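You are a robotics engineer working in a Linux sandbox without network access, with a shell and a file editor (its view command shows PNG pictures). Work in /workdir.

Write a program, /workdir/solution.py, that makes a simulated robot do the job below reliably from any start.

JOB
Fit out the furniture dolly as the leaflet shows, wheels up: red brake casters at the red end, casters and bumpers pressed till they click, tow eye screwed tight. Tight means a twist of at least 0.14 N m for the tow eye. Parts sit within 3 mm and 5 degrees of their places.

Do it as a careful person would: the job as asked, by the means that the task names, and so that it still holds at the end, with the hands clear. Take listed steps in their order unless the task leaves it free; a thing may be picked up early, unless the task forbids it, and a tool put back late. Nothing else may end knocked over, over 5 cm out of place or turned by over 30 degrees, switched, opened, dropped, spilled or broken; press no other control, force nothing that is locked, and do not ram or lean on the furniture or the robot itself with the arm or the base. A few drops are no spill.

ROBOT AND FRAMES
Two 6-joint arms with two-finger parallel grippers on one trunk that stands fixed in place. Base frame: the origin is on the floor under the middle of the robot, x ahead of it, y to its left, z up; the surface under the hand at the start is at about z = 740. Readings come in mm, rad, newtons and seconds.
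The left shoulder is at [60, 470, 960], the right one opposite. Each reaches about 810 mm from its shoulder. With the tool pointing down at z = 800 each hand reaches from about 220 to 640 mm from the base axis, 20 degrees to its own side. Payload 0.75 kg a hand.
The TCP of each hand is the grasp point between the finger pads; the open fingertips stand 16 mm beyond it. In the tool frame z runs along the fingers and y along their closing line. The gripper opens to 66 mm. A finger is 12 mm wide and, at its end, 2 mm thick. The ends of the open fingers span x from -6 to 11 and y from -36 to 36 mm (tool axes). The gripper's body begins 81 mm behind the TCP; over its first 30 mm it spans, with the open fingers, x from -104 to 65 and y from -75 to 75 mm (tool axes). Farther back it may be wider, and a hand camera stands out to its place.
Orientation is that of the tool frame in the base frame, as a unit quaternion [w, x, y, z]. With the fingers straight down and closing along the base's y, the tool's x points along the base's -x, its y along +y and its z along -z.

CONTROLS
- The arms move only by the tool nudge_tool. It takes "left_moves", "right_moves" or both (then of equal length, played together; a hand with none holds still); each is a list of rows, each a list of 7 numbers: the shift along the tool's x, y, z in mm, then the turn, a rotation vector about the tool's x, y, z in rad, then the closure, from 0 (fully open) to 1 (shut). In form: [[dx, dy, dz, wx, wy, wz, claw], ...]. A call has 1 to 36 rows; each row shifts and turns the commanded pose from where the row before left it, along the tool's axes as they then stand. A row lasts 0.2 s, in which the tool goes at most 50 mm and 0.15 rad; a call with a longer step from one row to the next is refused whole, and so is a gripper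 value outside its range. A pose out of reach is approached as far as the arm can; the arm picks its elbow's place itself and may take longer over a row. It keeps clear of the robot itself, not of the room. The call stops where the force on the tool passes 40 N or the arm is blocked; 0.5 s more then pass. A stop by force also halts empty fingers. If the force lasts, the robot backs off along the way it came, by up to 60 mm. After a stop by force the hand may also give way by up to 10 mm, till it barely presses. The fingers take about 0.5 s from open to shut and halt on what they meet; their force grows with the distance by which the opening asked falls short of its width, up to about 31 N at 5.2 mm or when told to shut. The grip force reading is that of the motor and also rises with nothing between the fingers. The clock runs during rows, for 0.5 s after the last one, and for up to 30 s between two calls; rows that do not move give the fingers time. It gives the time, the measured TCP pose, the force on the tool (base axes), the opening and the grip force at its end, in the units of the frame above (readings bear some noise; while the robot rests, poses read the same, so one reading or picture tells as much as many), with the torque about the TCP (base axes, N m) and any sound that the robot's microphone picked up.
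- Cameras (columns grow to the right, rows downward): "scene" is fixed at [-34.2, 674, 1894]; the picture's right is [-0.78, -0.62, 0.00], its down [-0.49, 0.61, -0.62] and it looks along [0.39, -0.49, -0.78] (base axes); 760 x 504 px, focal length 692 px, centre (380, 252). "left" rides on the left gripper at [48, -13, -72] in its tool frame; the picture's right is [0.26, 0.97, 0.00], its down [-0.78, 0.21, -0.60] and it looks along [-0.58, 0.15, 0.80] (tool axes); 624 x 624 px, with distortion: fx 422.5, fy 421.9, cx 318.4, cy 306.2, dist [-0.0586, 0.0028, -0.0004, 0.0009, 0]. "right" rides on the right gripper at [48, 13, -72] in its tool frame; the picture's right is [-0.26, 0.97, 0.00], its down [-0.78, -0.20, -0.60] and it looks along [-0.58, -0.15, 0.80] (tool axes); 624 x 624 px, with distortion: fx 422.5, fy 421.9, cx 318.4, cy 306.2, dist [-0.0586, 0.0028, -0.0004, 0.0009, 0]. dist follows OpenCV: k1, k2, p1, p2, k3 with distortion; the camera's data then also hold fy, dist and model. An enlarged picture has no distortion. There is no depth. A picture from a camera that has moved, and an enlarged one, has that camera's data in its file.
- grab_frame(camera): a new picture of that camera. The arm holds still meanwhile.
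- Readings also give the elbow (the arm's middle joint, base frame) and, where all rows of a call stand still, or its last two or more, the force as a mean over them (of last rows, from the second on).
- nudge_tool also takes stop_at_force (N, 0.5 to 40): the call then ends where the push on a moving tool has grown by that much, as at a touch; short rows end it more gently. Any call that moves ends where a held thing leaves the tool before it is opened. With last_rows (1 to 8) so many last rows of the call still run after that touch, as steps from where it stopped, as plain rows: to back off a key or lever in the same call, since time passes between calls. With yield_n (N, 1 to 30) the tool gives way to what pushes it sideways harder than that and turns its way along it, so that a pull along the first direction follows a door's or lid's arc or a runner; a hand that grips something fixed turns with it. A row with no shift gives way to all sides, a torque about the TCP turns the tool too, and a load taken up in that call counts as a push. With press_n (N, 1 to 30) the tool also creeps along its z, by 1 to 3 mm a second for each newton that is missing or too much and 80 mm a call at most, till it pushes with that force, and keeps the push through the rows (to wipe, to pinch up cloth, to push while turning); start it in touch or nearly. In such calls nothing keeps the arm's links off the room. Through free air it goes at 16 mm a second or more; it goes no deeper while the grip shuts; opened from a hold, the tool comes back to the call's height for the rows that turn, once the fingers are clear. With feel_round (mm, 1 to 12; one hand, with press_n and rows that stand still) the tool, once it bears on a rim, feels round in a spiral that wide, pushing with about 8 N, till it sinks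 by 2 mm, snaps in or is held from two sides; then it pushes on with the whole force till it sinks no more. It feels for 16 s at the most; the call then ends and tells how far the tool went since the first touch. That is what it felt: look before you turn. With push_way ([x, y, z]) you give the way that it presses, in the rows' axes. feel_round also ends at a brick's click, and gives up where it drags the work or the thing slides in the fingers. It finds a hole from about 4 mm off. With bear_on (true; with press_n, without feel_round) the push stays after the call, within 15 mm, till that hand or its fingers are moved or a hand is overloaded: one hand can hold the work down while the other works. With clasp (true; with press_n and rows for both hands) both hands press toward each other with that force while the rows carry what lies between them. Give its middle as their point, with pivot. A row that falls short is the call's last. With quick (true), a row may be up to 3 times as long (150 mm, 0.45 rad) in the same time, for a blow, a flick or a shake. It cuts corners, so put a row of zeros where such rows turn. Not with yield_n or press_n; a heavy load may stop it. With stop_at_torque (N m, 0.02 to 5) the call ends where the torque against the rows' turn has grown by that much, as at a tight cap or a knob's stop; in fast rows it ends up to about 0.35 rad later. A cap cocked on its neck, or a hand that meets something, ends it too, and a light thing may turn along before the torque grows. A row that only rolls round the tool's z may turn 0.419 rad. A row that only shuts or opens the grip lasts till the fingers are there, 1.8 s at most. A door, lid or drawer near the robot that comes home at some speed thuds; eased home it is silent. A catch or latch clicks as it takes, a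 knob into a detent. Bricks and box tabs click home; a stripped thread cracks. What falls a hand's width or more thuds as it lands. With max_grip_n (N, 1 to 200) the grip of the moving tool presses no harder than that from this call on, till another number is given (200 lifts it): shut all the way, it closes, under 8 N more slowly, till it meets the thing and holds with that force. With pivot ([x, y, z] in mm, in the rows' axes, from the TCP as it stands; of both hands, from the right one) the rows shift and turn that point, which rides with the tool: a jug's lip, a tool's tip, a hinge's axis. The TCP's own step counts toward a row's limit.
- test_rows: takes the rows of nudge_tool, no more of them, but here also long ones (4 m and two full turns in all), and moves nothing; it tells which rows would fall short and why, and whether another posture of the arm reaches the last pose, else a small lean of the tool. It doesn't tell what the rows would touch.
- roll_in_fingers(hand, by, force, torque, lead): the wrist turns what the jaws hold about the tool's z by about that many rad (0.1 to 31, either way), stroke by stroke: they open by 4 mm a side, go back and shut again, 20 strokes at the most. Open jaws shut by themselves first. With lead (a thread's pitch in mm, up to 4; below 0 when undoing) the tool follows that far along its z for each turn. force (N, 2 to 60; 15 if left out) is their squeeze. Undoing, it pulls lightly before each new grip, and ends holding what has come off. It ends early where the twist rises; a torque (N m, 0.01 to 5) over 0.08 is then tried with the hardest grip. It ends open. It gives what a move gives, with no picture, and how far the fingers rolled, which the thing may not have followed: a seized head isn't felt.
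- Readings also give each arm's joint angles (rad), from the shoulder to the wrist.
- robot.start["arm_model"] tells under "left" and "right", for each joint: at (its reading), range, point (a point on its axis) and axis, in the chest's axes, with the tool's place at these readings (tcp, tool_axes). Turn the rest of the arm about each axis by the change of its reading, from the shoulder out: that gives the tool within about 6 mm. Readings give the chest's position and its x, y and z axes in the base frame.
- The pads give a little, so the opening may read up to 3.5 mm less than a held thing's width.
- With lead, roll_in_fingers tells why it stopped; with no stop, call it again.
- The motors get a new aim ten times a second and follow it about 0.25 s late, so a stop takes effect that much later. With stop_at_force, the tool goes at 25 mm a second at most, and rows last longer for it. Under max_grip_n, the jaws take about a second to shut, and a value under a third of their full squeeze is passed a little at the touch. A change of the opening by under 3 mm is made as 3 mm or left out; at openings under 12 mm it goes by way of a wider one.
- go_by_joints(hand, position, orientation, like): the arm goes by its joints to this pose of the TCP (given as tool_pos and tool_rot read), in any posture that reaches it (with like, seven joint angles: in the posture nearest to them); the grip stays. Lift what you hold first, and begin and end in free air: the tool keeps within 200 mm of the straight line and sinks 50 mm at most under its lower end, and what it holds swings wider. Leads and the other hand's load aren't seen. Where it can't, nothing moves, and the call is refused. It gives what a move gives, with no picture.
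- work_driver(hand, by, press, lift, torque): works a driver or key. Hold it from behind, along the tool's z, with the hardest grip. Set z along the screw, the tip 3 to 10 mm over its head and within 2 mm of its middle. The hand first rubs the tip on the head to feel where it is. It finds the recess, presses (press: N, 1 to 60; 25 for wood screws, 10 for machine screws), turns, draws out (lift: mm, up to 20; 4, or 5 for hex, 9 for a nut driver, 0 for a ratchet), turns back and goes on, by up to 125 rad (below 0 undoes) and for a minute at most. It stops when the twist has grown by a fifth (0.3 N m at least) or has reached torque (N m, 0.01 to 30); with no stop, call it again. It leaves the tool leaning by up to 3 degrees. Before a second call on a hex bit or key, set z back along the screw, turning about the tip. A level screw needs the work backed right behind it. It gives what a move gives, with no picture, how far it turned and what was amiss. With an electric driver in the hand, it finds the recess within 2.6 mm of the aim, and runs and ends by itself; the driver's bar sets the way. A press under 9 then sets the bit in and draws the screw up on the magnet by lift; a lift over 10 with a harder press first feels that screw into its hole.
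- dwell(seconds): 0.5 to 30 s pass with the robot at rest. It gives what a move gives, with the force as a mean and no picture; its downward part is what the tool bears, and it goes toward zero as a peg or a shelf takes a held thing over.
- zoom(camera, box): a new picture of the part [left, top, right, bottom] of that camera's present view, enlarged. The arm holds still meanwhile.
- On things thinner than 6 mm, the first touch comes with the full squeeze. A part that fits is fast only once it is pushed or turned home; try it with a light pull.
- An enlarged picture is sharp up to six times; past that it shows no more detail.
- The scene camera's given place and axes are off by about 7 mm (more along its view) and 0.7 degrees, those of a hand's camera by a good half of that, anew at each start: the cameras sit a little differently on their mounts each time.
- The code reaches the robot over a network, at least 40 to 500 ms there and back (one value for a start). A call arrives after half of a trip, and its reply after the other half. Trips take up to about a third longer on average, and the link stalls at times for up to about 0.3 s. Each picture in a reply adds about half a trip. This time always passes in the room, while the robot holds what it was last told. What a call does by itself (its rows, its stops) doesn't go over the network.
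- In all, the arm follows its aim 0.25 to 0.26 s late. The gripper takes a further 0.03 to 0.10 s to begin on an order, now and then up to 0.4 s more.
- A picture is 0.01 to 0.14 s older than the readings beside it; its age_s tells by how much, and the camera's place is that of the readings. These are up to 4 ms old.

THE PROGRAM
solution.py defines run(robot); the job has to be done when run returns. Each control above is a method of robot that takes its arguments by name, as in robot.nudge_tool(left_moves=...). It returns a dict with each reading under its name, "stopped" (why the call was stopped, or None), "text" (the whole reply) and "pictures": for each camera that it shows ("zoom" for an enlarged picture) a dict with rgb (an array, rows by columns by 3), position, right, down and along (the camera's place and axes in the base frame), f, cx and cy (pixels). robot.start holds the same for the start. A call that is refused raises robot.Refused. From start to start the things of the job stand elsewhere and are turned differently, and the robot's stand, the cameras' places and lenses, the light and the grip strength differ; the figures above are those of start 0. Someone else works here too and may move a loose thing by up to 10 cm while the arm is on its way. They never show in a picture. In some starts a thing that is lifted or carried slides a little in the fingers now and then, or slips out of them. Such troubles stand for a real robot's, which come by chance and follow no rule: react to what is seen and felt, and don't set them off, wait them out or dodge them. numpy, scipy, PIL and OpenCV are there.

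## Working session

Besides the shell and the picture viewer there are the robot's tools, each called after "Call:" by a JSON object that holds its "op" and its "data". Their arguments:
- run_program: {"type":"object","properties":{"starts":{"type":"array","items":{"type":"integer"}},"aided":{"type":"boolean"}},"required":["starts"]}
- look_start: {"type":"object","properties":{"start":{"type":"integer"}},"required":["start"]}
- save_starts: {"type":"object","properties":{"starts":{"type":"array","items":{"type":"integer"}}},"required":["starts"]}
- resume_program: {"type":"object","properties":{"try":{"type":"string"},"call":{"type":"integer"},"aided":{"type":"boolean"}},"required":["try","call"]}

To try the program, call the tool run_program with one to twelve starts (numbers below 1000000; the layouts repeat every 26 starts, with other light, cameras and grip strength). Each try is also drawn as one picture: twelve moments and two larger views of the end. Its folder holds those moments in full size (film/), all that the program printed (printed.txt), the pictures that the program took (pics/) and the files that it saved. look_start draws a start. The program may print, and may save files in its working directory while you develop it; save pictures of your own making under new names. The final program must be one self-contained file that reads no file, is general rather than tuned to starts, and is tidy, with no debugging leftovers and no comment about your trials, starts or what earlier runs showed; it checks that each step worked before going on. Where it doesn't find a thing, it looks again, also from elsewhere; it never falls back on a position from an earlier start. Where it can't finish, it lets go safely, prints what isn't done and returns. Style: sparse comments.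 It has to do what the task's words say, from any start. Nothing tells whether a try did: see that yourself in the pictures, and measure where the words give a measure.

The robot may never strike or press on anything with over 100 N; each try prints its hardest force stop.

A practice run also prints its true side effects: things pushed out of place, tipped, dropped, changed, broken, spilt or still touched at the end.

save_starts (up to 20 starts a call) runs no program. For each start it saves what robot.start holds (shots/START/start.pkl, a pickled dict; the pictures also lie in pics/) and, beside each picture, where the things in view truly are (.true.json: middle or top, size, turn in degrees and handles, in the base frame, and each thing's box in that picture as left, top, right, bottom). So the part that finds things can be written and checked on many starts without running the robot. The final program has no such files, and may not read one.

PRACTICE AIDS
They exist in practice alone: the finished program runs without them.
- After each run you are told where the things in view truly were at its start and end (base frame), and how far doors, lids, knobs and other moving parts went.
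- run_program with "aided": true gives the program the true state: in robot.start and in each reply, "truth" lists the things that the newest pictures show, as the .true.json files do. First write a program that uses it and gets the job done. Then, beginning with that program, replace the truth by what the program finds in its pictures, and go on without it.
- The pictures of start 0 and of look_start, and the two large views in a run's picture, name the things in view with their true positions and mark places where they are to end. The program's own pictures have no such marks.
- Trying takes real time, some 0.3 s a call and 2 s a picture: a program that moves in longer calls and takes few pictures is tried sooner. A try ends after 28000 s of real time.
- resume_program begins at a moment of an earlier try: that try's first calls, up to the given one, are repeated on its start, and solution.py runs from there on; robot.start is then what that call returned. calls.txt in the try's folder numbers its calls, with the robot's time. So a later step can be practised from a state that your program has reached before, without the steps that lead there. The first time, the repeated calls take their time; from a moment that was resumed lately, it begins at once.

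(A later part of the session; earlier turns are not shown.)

```bash
cd /workdir; wc -l src/*; ls runs tools exp; cat tools/mk.sh
```

```text
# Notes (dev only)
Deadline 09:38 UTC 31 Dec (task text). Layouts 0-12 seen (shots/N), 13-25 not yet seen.
   160 src/a_geom.py
   258 src/b_model.py
    87 src/c_parts.py
   177 src/d_arm.py
   203 src/e_body.py
   213 src/f_search.py
   233 src/g_world.py
   352 src/h_plan.py
   333 src/i_eyes.py
   396 src/j_hands.py
   161 src/k_job.py
  2573 total
exp:
base.py
e1.py
e10.py
e2.py
e3.py
e4.py
e5.py
e6.py
e7.py
e8.py
e9.py
spy.py
trace.py
views.py

runs:
002_start0
003_start12
004_start12
005_start12
006_start12
007_start12
007_start9
008_start12
009_start12
010_start12
011_start12
012_start0
012_start1
012_start10
012_start11
012_start2
012_start3
012_start4
012_start5
012_start6
012_start7
012_start8
012_start9
013_start1
013_start12
014_start1
014_start12
014_start3
014_start9
015_start1
015_start12
015_start2
015_start3
015_start7
015_start9
016_start3
016_start7
017_start0
017_start12
017_start3
017_start4
017_start6
017_start9
018_start26
018_start29
018_start30
018_start31
018_start32
018_start34
019_start26
019_start34
019_start53
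019_start54
019_start55
019_start56
019_start57
019_start58
019_start59
019_start61
019_start62
019_start63

tools:
cmd.py
cv.py
dev.py
ed.py
fake.py
lay.py
log.py
mk.sh
mkworld.py
mont.py
p.py
plot.py
reach.py
relerr.py
rp.py
survey.py
t.py
t2.py
tr.py
#!/bin/bash
# mk.sh [python line...] : dev build
cd /workdir; cat src/[a-x]_*.py exp/trace.py > solution.py; for l in "$@"; do echo "$l" >> solution.py; done; python3 -m py_compile solution.py; python3 -m pyflakes solution.py 2>/dev/null | head
```

```bash
cd /workdir; cat src/a_*.py src/c_*.py src/d_*.py
```

```text
import contextlib
import functools
import itertools
import math

import cv2
import numpy as np
from scipy import ndimage
from scipy.spatial import ConvexHull
from scipy.spatial.transform import Rotation

HANDS = ("left", "right")
TABLE = 740.0
EX, EY, EZ = np.eye(3)
DEG = math.pi / 180


# ---------------------------------------------------------------- geometry

def vec(*values):
    return np.array(values, float)


def norm(v):
    return float(np.linalg.norm(v))


def unit(v):
    v = np.asarray(v, float)
    return v / np.maximum(np.linalg.norm(v, axis=-1, keepdims=True), 1e-12)


def wrap(angle):
    return (angle + math.pi) % (2 * math.pi) - math.pi


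def turn(v):
    return cv2.Rodrigues(np.asarray(v, float).reshape(3, 1))[0]


def turns(axis, angles):
    K, angles = np.cross(np.eye(3), axis), np.asarray(angles)[..., None, None]
    return np.eye(3) + np.sin(angles) * K + (1 - np.cos(angles)) * (K @ K)


def rotvec(R):
    return Rotation.from_matrix(R).as_rotvec()


def heading(v):
    return math.atan2(v[1], v[0])


def swing(a, b):
    """The shortest rotation that takes direction a to direction b."""
    axis = np.cross(a, b)
    return turn(unit(axis) * math.atan2(norm(axis), np.dot(a, b)))


def tilt_of(R):
    """The angle between a pose's z and straight up."""
    return np.arccos(np.clip(R[..., 2, 2], -1, 1))


class Pose:
    def __init__(self, p=(0, 0, 0), R=None):
        self.p = np.array(p, float)
        self.R = np.eye(3) if R is None else np.array(R, float)

    def __matmul__(self, other):
        if isinstance(other, Pose):
            return Pose(self.p + self.R @ other.p, self.R @ other.R)
        return np.asarray(other, float) @ self.R.T + self.p

    def inv(self):
        return Pose(-self.R.T @ self.p, self.R.T)

    def moved(self, shift):
        return Pose(self.p + shift, self.R)

    def turned(self, R, about=None):
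        about = self.p if about is None else about
        return Pose(about + R @ (self.p - about), R @ self.R)

    def toward(self, other, share):
        step = turn(rotvec(other.R @ self.R.T) * share)
        return Pose(self.p + share * (other.p - self.p), step @ self.R)

    @property
    def yaw(self):
        return heading(self.R[:, 0])


def flat(x, y, yaw=0.0, z=TABLE):
    return Pose((x, y, z), turn(EZ * yaw))


class Picture:
    """A camera picture with its lens and the camera's pose as given."""

    def __init__(self, data):
        self.rgb = np.asarray(data["rgb"])[..., :3].astype(np.float32)
        u, _, v = np.linalg.svd(np.array([data["right"], data["down"], data["along"]], float).T)
        self.given = Pose(data["position"], u @ v)
        self.pose = self.given
        self.f = vec(data["f"], data.get("fy", data["f"]))
        self.centre = vec(data["cx"], data["cy"]) - 0.5
        self.dist = np.array(data.get("dist", np.zeros(5)), float)
        self.size = vec(self.rgb.shape[1], self.rgb.shape[0])
        self.hidden = np.zeros(self.rgb.shape[:2], bool)

    def pixels(self, points):
        """Pixels of points given in the camera's own axes."""
        depth = np.maximum(points[..., 2], 1.0)
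        x, y = np.clip(points[..., 0] / depth, -2, 2), np.clip(points[..., 1] / depth, -2, 2)
        r = np.minimum(x * x + y * y, 2.5)
        k1, k2, p1, p2, k3 = self.dist
        gain = 1 + r * (k1 + r * (k2 + r * k3))
        xy = np.stack([x * gain + 2 * p1 * x * y + p2 * (r + 2 * x * x),
                       y * gain + 2 * p2 * x * y + p1 * (r + 2 * y * y)], -1)
        return xy * self.f + self.centre

    def project(self, points):
        return self.pixels(self.pose.inv() @ points)

    def rays(self, pixels):
        """Directions of pixels in the camera's own axes."""
        want = np.asarray(pixels, float)
        ray = np.concatenate([(want - self.centre) / self.f, np.ones(want.shape[:-1] + (1,))], -1)
        for _ in range(4 if self.dist.any() else 0):
            ray[..., :2] += (want - self.pixels(ray)) / self.f
        return ray

    def on_level(self, pixels, z):
        ray = self.rays(pixels) @ self.pose.R.T
        return self.pose.p + ray * ((z - self.pose.p[2]) / np.minimum(ray[..., 2:], -1e-3))

    def shows(self, pixels, margin=3):
        inside = np.all((pixels >= margin) & (pixels <= self.size - 1 - margin), -1)
        at = np.clip(np.rint(pixels), 0, self.size - 1).astype(int)
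        return inside & ~self.hidden[at[..., 1], at[..., 0]]

    def has_in_view(self, points, margin=3):
        return self.shows(self.project(points), margin) & ((self.pose.inv() @ points)[..., 2] > 50)

    @functools.lru_cache(12)
    def blurred(self, sigma):
        return cv2.GaussianBlur(self.rgb, (0, 0), sigma)

    def colours(self, pixels, sigma=0.7):
        return sample(self.blurred(sigma), pixels)


def sample(image, pixels):
    at = np.asarray(pixels, np.float32)
    count = at.size // 2
    grid = np.zeros((-(-max(count, 1) // 512) * 512, 2), np.float32)
    grid[:count] = at.reshape(-1, 2)
    out = cv2.remap(image, grid.reshape(-1, 512, 2), None, cv2.INTER_LINEAR, borderMode=cv2.BORDER_REPLICATE)
    return out.reshape((-1,) + image.shape[2:])[:count].reshape(at.shape[:-1] + image.shape[2:])


# ---------------------------------------------------------------- the things, in their own axes (mm)

RAIL_TOP, BAR_TOP, BLOCK_TOP = 41.0, 22.0, 34.0
FLANGE, SHANK, STEM, EYE_SHANK, RING = 10.0, 28.0, 30.0, 11.0, 22.0
SOCKETS = [vec(x, y, RAIL_TOP) for x in (-125, 125) for y in (-82.5, 82.5)]
INSERT = vec(0, -82.5, RAIL_TOP)
PIN_X, PIN_Y, PIN_HEIGHT = 152.3, 24.0, 17.0
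AXLE = vec(14, 0, 43)


def frame_shape():
    solids = [disc(8, "brass", INSERT, used=False), disc(4.15, "hole", INSERT, thick=0.12)]
    for side in (-1, 1):
        solids += [box((-160, 160), (55 * side, 110 * side), (BAR_TOP, RAIL_TOP), "wood"),
                   box((90 * side, 160 * side), (-110, 110), (2, BAR_TOP), "red" if side > 0 else "wood"),
                   box((91 * side, 159 * side), (-109, 109), (0, 2), "void", used=False),
                   box((147.5, 159), (56.5 * side, 108.5 * side), (RAIL_TOP, RAIL_TOP + 0.06), "red")]
        for end in (-1, 1):
            solids += [disc(4, "screw", (101 * end, y * side, RAIL_TOP), thick=0.5) for y in (65.5, 99.5)]
            solids.append(lathe([(3, 0), (3, PIN_HEIGHT - 4), (1.5, PIN_HEIGHT)], "steel",
                                (PIN_X * end, PIN_Y * side, BAR_TOP), sides=12, used=False))
    return solids + [disc(9.25, "hole", socket) for socket in SOCKETS]


def bushing_shape():
    return [lathe([(14.15, 0), (14.15, FLANGE)], "white"), disc(7, "bore", (0, 0, FLANGE)),
            lathe([(6.5, -SHANK), (9, 3.5 - SHANK), (9, 0)], "white")]


def bumper_shape():
    return [box((-17, 17), (-40, 40), (0, 25.8), "black"), box((-12.2, 12.2), (-12.2, 12.2), (25.8, 26), "yellow"),
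            *[disc(3.9, "void", (0, y, 25.8)) for y in (-PIN_Y, PIN_Y)]]


def caster_shape(paint):
    tread = [(22.5, -9), (24.25, -8.25), (25, -6.5), (25, 6.5), (24.25, 8.25), (22.5, 9)]
    plate = [(-13.8, 12), (13.6, 12)] + [(AXLE[0] + 7.7 * math.cos(a), AXLE[2] + 7.7 * math.sin(a))
                                         for a in np.arange(5) * math.pi / 4]
    solids = [lathe(tread, paint, AXLE, EY), lathe([(15, -9.2), (15, 9.2)], "hub", AXLE, EY),
              lathe([(14, 0), (16, 2), (16, 10), (14, 12)], "steel"),
              lathe([(3.2, -STEM), (5, 6 - STEM), (5, 0)], "steel", sides=16)]
    solids += [Solid([(x, side * y, z) for x, z in plate for y in (10.8, 12.8)], "steel") for side in (-1, 1)]
    return solids + [box((12, 40), (-10.5, 10.5), (11.7, 15.5), "red")] * (paint == "red")


def eye_shape():
    ring = [[((13.9 + 3.9 * math.cos(b)) * math.cos(a), 3.9 * math.sin(b), RING + (13.9 + 3.9 * math.cos(b)) * math.sin(a))
             for b in np.arange(12) * math.pi / 6] for a in np.arange(15) * math.pi / 7]
    return [lathe([(9.8, 0), (9.8, 2.9)], "steel"), disc(9.8, "screw", (0, 0, 2.9)),
            lathe([(3, -EYE_SHANK), (4, 1 - EYE_SHANK), (4, 0)], "steel", sides=16),
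            *[Solid(a + b, "steel") for a, b in zip(ring, ring[1:])]]


def block_shape(half, holes, radius):
    return [box((-half[0], half[0]), (-half[1], half[1]), (0, BLOCK_TOP), "block"),
            *[disc(radius, "hole", hole) for hole in holes]]


def finger_shapes(opening):
    wedge = [(8.4, -0.07, 16), (-1.6, -0.07, 16), (8.3, 1.85, 16), (-1.6, 1.85, 16),
             (22.7, 7.2, -36), (-19.9, 4.9, -36), (18.9, 24.25, -36), (-19.9, 24.25, -36)]
    return [Solid([(x, side * (opening / 2 + y), z) for x, y, z in wedge], "finger") for side in (-1, 1)]


def carriage_shapes(opening):
    steps = [(5, -36), (27, -36), (-5, -55), (42, -70), (-5, -81), (42, -81)]
    return [Solid([(x, side * (opening / 2 + y), z) for x in (-24, 24) for y, z in steps], "finger") for side in (-1, 1)]


PALM = [box((-30, 30), (-62, 62), (-111, -81), "finger"), box((-104, -50), (-21, 21), (-140, -88), "finger"),
        box((30, 65), (-28, 28), (-100, -66), "finger"), box((-35, 35), (-35, 35), (-215, -111), "finger")]


def hand_shapes(opening):
    return finger_shapes(opening) + carriage_shapes(opening) + PALM


BUSHING_HOLES = [vec(x, y, BLOCK_TOP) for x in (-30, 30) for y in (-55, 0)]
EYE_HOLE = vec(0, 55, BLOCK_TOP)
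CASTER_HOLES = [vec(x, y, BLOCK_TOP) for x in (-35, 35) for y in (-40, 40)]
SHAPES = {"frame": frame_shape(), "bushing": bushing_shape(), "bumper": bumper_shape(), "eye": eye_shape(),
          "plain caster": caster_shape("grey"), "brake caster": caster_shape("red"),
          "bushing block": block_shape((55, 80), BUSHING_HOLES, 9.8),
          "caster block": block_shape((60, 70), CASTER_HOLES, 6.2),
          "tray": [box((-64, 64), (-49, 49), (0, 28), "tray")]}


# ---------------------------------------------------------------- one arm

JOINTS = [0, 1, 3, 4, 5, 6]
OPENING = 66.0
STIFFNESS = vec(70, 220, 250, 50, 60, 10)           # N m per rad
LAG_RISING = vec(-3, -15, -7, -3, -4, -3) / 1000    # reading less aim, of a joint that has just moved that way
LAG_FALLING = vec(3, 27, 5, 3, 4, 4) / 1000
SLACK = vec(1, 2, 2, 2, 2, 4) / 1000                # smaller moves of a joint are not tried
LONGEST = 600.0                                     # from the shoulder to the wrist


def stretch_cost(span):
    return (np.maximum(span - 555, 0) / 30) ** 2


class Arm:
    """Kinematics and readings of one arm. Poses are true ones, by the calibration, unless called read."""

    def __init__(self, name, start):
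        model, self.name = start["arm_model"][name], name
        self.limits = np.array(model["range"])[JOINTS]
        self.points = np.array(model["point"])[JOINTS] + start["chest position"]
        self.axes, self.rest = unit(np.array(model["axis"])[JOINTS]), np.array(model["at"])[JOINTS]
        self.end = Pose(np.add(model["tcp"], start["chest position"]), Rotation.from_matrix(np.array(model["tool_axes"]).T).as_matrix())
        self.points, self.axes, self.end = self.chain(np.zeros(6))
        self.rest = np.zeros(6)
        self.shoulder = self.points[1]
        self.signs = np.sign(self.axes[:, 1] + self.axes[:, 2])
        upper = self.points[2] - self.shoulder
        self.upper, self.crook = norm(upper), math.atan2(upper[0], upper[2])
        self.fore, self.hand = norm(self.points[4] - self.points[2]), norm(self.end.p - self.points[4])
        self.errors = np.zeros(15)   # joint offsets, shift of the stand, shift and turn of the camera
        self.claw = 0.0
        self.read(start)
        self.lose_aim()
        self.given_mount = self.read_pose.inv() @ Picture(start["pictures"][name]).given

    def chain(self, q):
        moved, points, axes = Pose(), [], []
        for point, axis, angle in zip(self.points, self.axes, q - self.rest):
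            points.append(moved @ point)
            axes.append(moved.R @ axis)
            moved = moved @ Pose().turned(turn(axis * angle), point)
        return np.array(points), np.array(axes), moved @ self.end

    def forward(self, q):
        return self.chain(q)[2]

    def jacobian(self, q, point=None):
        points, axes, tool = self.chain(q)
        return np.vstack([np.cross(axes, (tool.p if point is None else point) - points).T, axes.T])

    def tool_at(self, q, errors=None):
        errors = self.errors if errors is None else errors
        return self.forward(q + errors[:6]).moved(errors[6:9])

    def mount(self, errors=None):
        errors = self.errors if errors is None else errors
        return self.given_mount @ Pose(errors[9:12], turn(errors[12:]))

    @property
    def tool(self):
        return self.tool_at(self.q)

    def shapes(self, q, opening):
        """The hand and the long links, roughly, as (solids, pose) pairs."""
        points, axes, tool = self.chain(q + self.errors[:6])
        scene = [(hand_shapes(opening), tool.moved(self.errors[6:9]))]
        for a, b in ((points[1], points[2]), (points[2], points[4])):
            way = unit(b - a)
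            link = box((-45, norm(b - a) + 30), (-52, 52), (-45, 45), "finger")
            scene.append(([link], Pose(a, np.stack([way, axes[1], np.cross(way, axes[1])], 1))))
        return scene

    def angles(self, R, p):
        """Joint readings, elbow up, for tool poses, and how far each wrist lies from the shoulder."""
        x, y, z = np.moveaxis(p - self.hand * R[..., 2] - self.shoulder - self.errors[6:9], -1, 0)
        span, azimuth = np.sqrt(x * x + y * y + z * z), np.arctan2(y, x)
        reached = np.minimum(span, self.upper + self.fore - 1.5)
        bend = np.arccos(np.clip((reached ** 2 - self.upper ** 2 - self.fore ** 2) / (2 * self.upper * self.fore), -1, 1))
        lean = np.arctan2(np.hypot(x, y), z) - np.arctan2(self.fore * np.sin(bend), self.upper + self.fore * np.cos(bend))
        rest = np.swapaxes(turns(EZ, azimuth) @ turns(EY, lean + bend), -1, -2) @ R
        q = np.stack([azimuth, lean - self.crook, bend + self.crook, np.arctan2(rest[..., 1, 2], rest[..., 0, 2]),
                      np.arccos(np.clip(rest[..., 2, 2], -1, 1)), np.arctan2(rest[..., 2, 1], -rest[..., 2, 0])], -1)
        return q * self.signs - self.errors[:6], span

    def solve(self, pose):
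        """Joint readings for a pose, or for the nearest that the arm gets to it."""
        return np.clip(self.angles(pose.R, pose.p)[0], self.limits[:, 0] + 0.03, self.limits[:, 1] - 0.03)

    def strain(self, R, p):
        """How awkward tool poses are for the arm; infinite beyond its reach."""
        q, span = self.angles(R, p)
        room = np.minimum(q - self.limits[:, 0], self.limits[:, 1] - q).min(-1)
        cost = stretch_cost(span) + (np.maximum(25 * DEG - q[..., 4], 0) / (12 * DEG)) ** 2
        cost += (q[..., 3] / (100 * DEG)) ** 4 + (np.maximum(0.45 - room, 0) * 3) ** 2
        return np.where((span > 190) & (span < LONGEST) & (room > 0.1) & (q[..., 4] > 10 * DEG), cost, np.inf)

    def read(self, reply):
        w, x, y, z = reply[self.name + "_tool_rot"]
        self.q = np.array(reply[self.name + "_joint angles"])[JOINTS]
        self.settle_on(Pose(reply[self.name + "_tool_pos"], Rotation.from_quat([x, y, z, w]).as_matrix()))
        self.opening = reply[self.name + "_grip_width"]
        self.force = np.array(reply.get(self.name + "_mean force", reply[self.name + "_contact_force"]))
        self.torque = np.array(reply[self.name + "_torque"])

    def settle_on(self, read_pose):
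        """Sharpen the rounded joint readings with a reading of the tool's pose."""
        weights = vec(1, 1, 1, 200, 200, 200)
        J = self.jacobian(self.q) * weights[:, None]
        miss = gap(read_pose, self.forward(self.q)) * weights
        self.q = self.q + np.linalg.solve(J.T @ J + 400 * np.eye(6), J.T @ miss)
        self.read_pose = read_pose

    def line(self, q_from, q_to):
        """Joint readings along a straight line of the TCP, a row apart."""
        a, b = self.tool_at(q_from), self.tool_at(q_to)
        sweep = np.abs(q_to - q_from)
        steps = math.ceil(max(norm(b.p - a.p) / 28, norm(rotvec(b.R @ a.R.T)) / 0.13, sweep.max() / 0.16, 1))
        path = []
        for share in np.arange(1, steps) / steps:
            blend = q_from + share * (q_to - q_from)
            path.append(self.solve(Pose(a.p + share * (b.p - a.p), self.tool_at(blend).R)))
        return path + [q_to]

    def lose_aim(self):
        self.aim, self.push, self.run, self.doubt = self.q.copy(), np.zeros(6), np.zeros(6), 20.0

    def rows(self, path, force=None, point=None):
        """Rows that lead the soft joints along a path of readings and then push with a force at a point."""
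        aims, at = [self.aim + self.push], self.q
        self.run = np.zeros(6)
        self.doubt += 0.12 + (np.abs(path[-1] - at).max() / 0.15) ** 2
        self.push = np.zeros(6) if force is None else self.jacobian(self.q, point)[:3].T @ force / 1000 / STIFFNESS
        for q in path:
            step = np.where(np.abs(q - at) > SLACK, q - at, 0)
            self.aim = np.where(step != 0, q - np.where(step > 0, LAG_RISING, LAG_FALLING), self.aim)
            self.run = step + self.run * (self.run * step >= 0)
            at = at + step
            aims.append(self.aim + self.push)
        poses, rows = [self.forward(q) for q in aims], []
        for a, b in zip(poses, poses[1:]):
            parts = math.ceil(max(norm(b.p - a.p) / 48, norm(rotvec(a.R.T @ b.R)) / 0.145, 1))
            for k in range(parts):
                step = a.toward(b, k / parts).inv() @ a.toward(b, (k + 1) / parts)
                rows.append([*map(float, step.p), *map(float, rotvec(step.R)), float(self.claw)])
        return rows

    def twist(self, angle):
        """A row that turns the aim about the tool's z, whether or not the tool has followed so far."""
        self.aim[5] += angle * self.signs[5]
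        return [[0.0] * 5 + [angle, float(self.claw)]]

    @property
    def roll(self):
        return self.q[5] * self.signs[5]

    @property
    def stride(self):
        """How far the aim may be lowered at a time without pressing hard on what is met."""
        return np.clip(3.5 * np.sum(self.jacobian(self.q)[2] ** 2 / STIFFNESS) / 1000, 3, 6)

    def rolled(self, angle):
        """Joint readings, a row apart, for a turn about the tool's z."""
        return [self.q + np.eye(6)[5] * self.signs[5] * part for part in np.linspace(0, angle, 1 + math.ceil(abs(angle) / 0.14))[1:]]

    def rested_freely(self):
        """After a move through free air the readings tell where the aim lies, but for the scatter of each move."""
        lag, trust = self.q - self.aim, self.doubt / (self.doubt + 1)
        edge = np.where(self.run > 0, LAG_RISING, LAG_FALLING)
        self.aim = self.aim + trust * (lag - np.where(np.abs(self.run) > 3 * SLACK, edge, np.clip(lag, LAG_RISING, LAG_FALLING)))
        self.doubt = trust

    def still(self, count):
        return [[0.0] * 6 + [float(self.claw)]] * count
```

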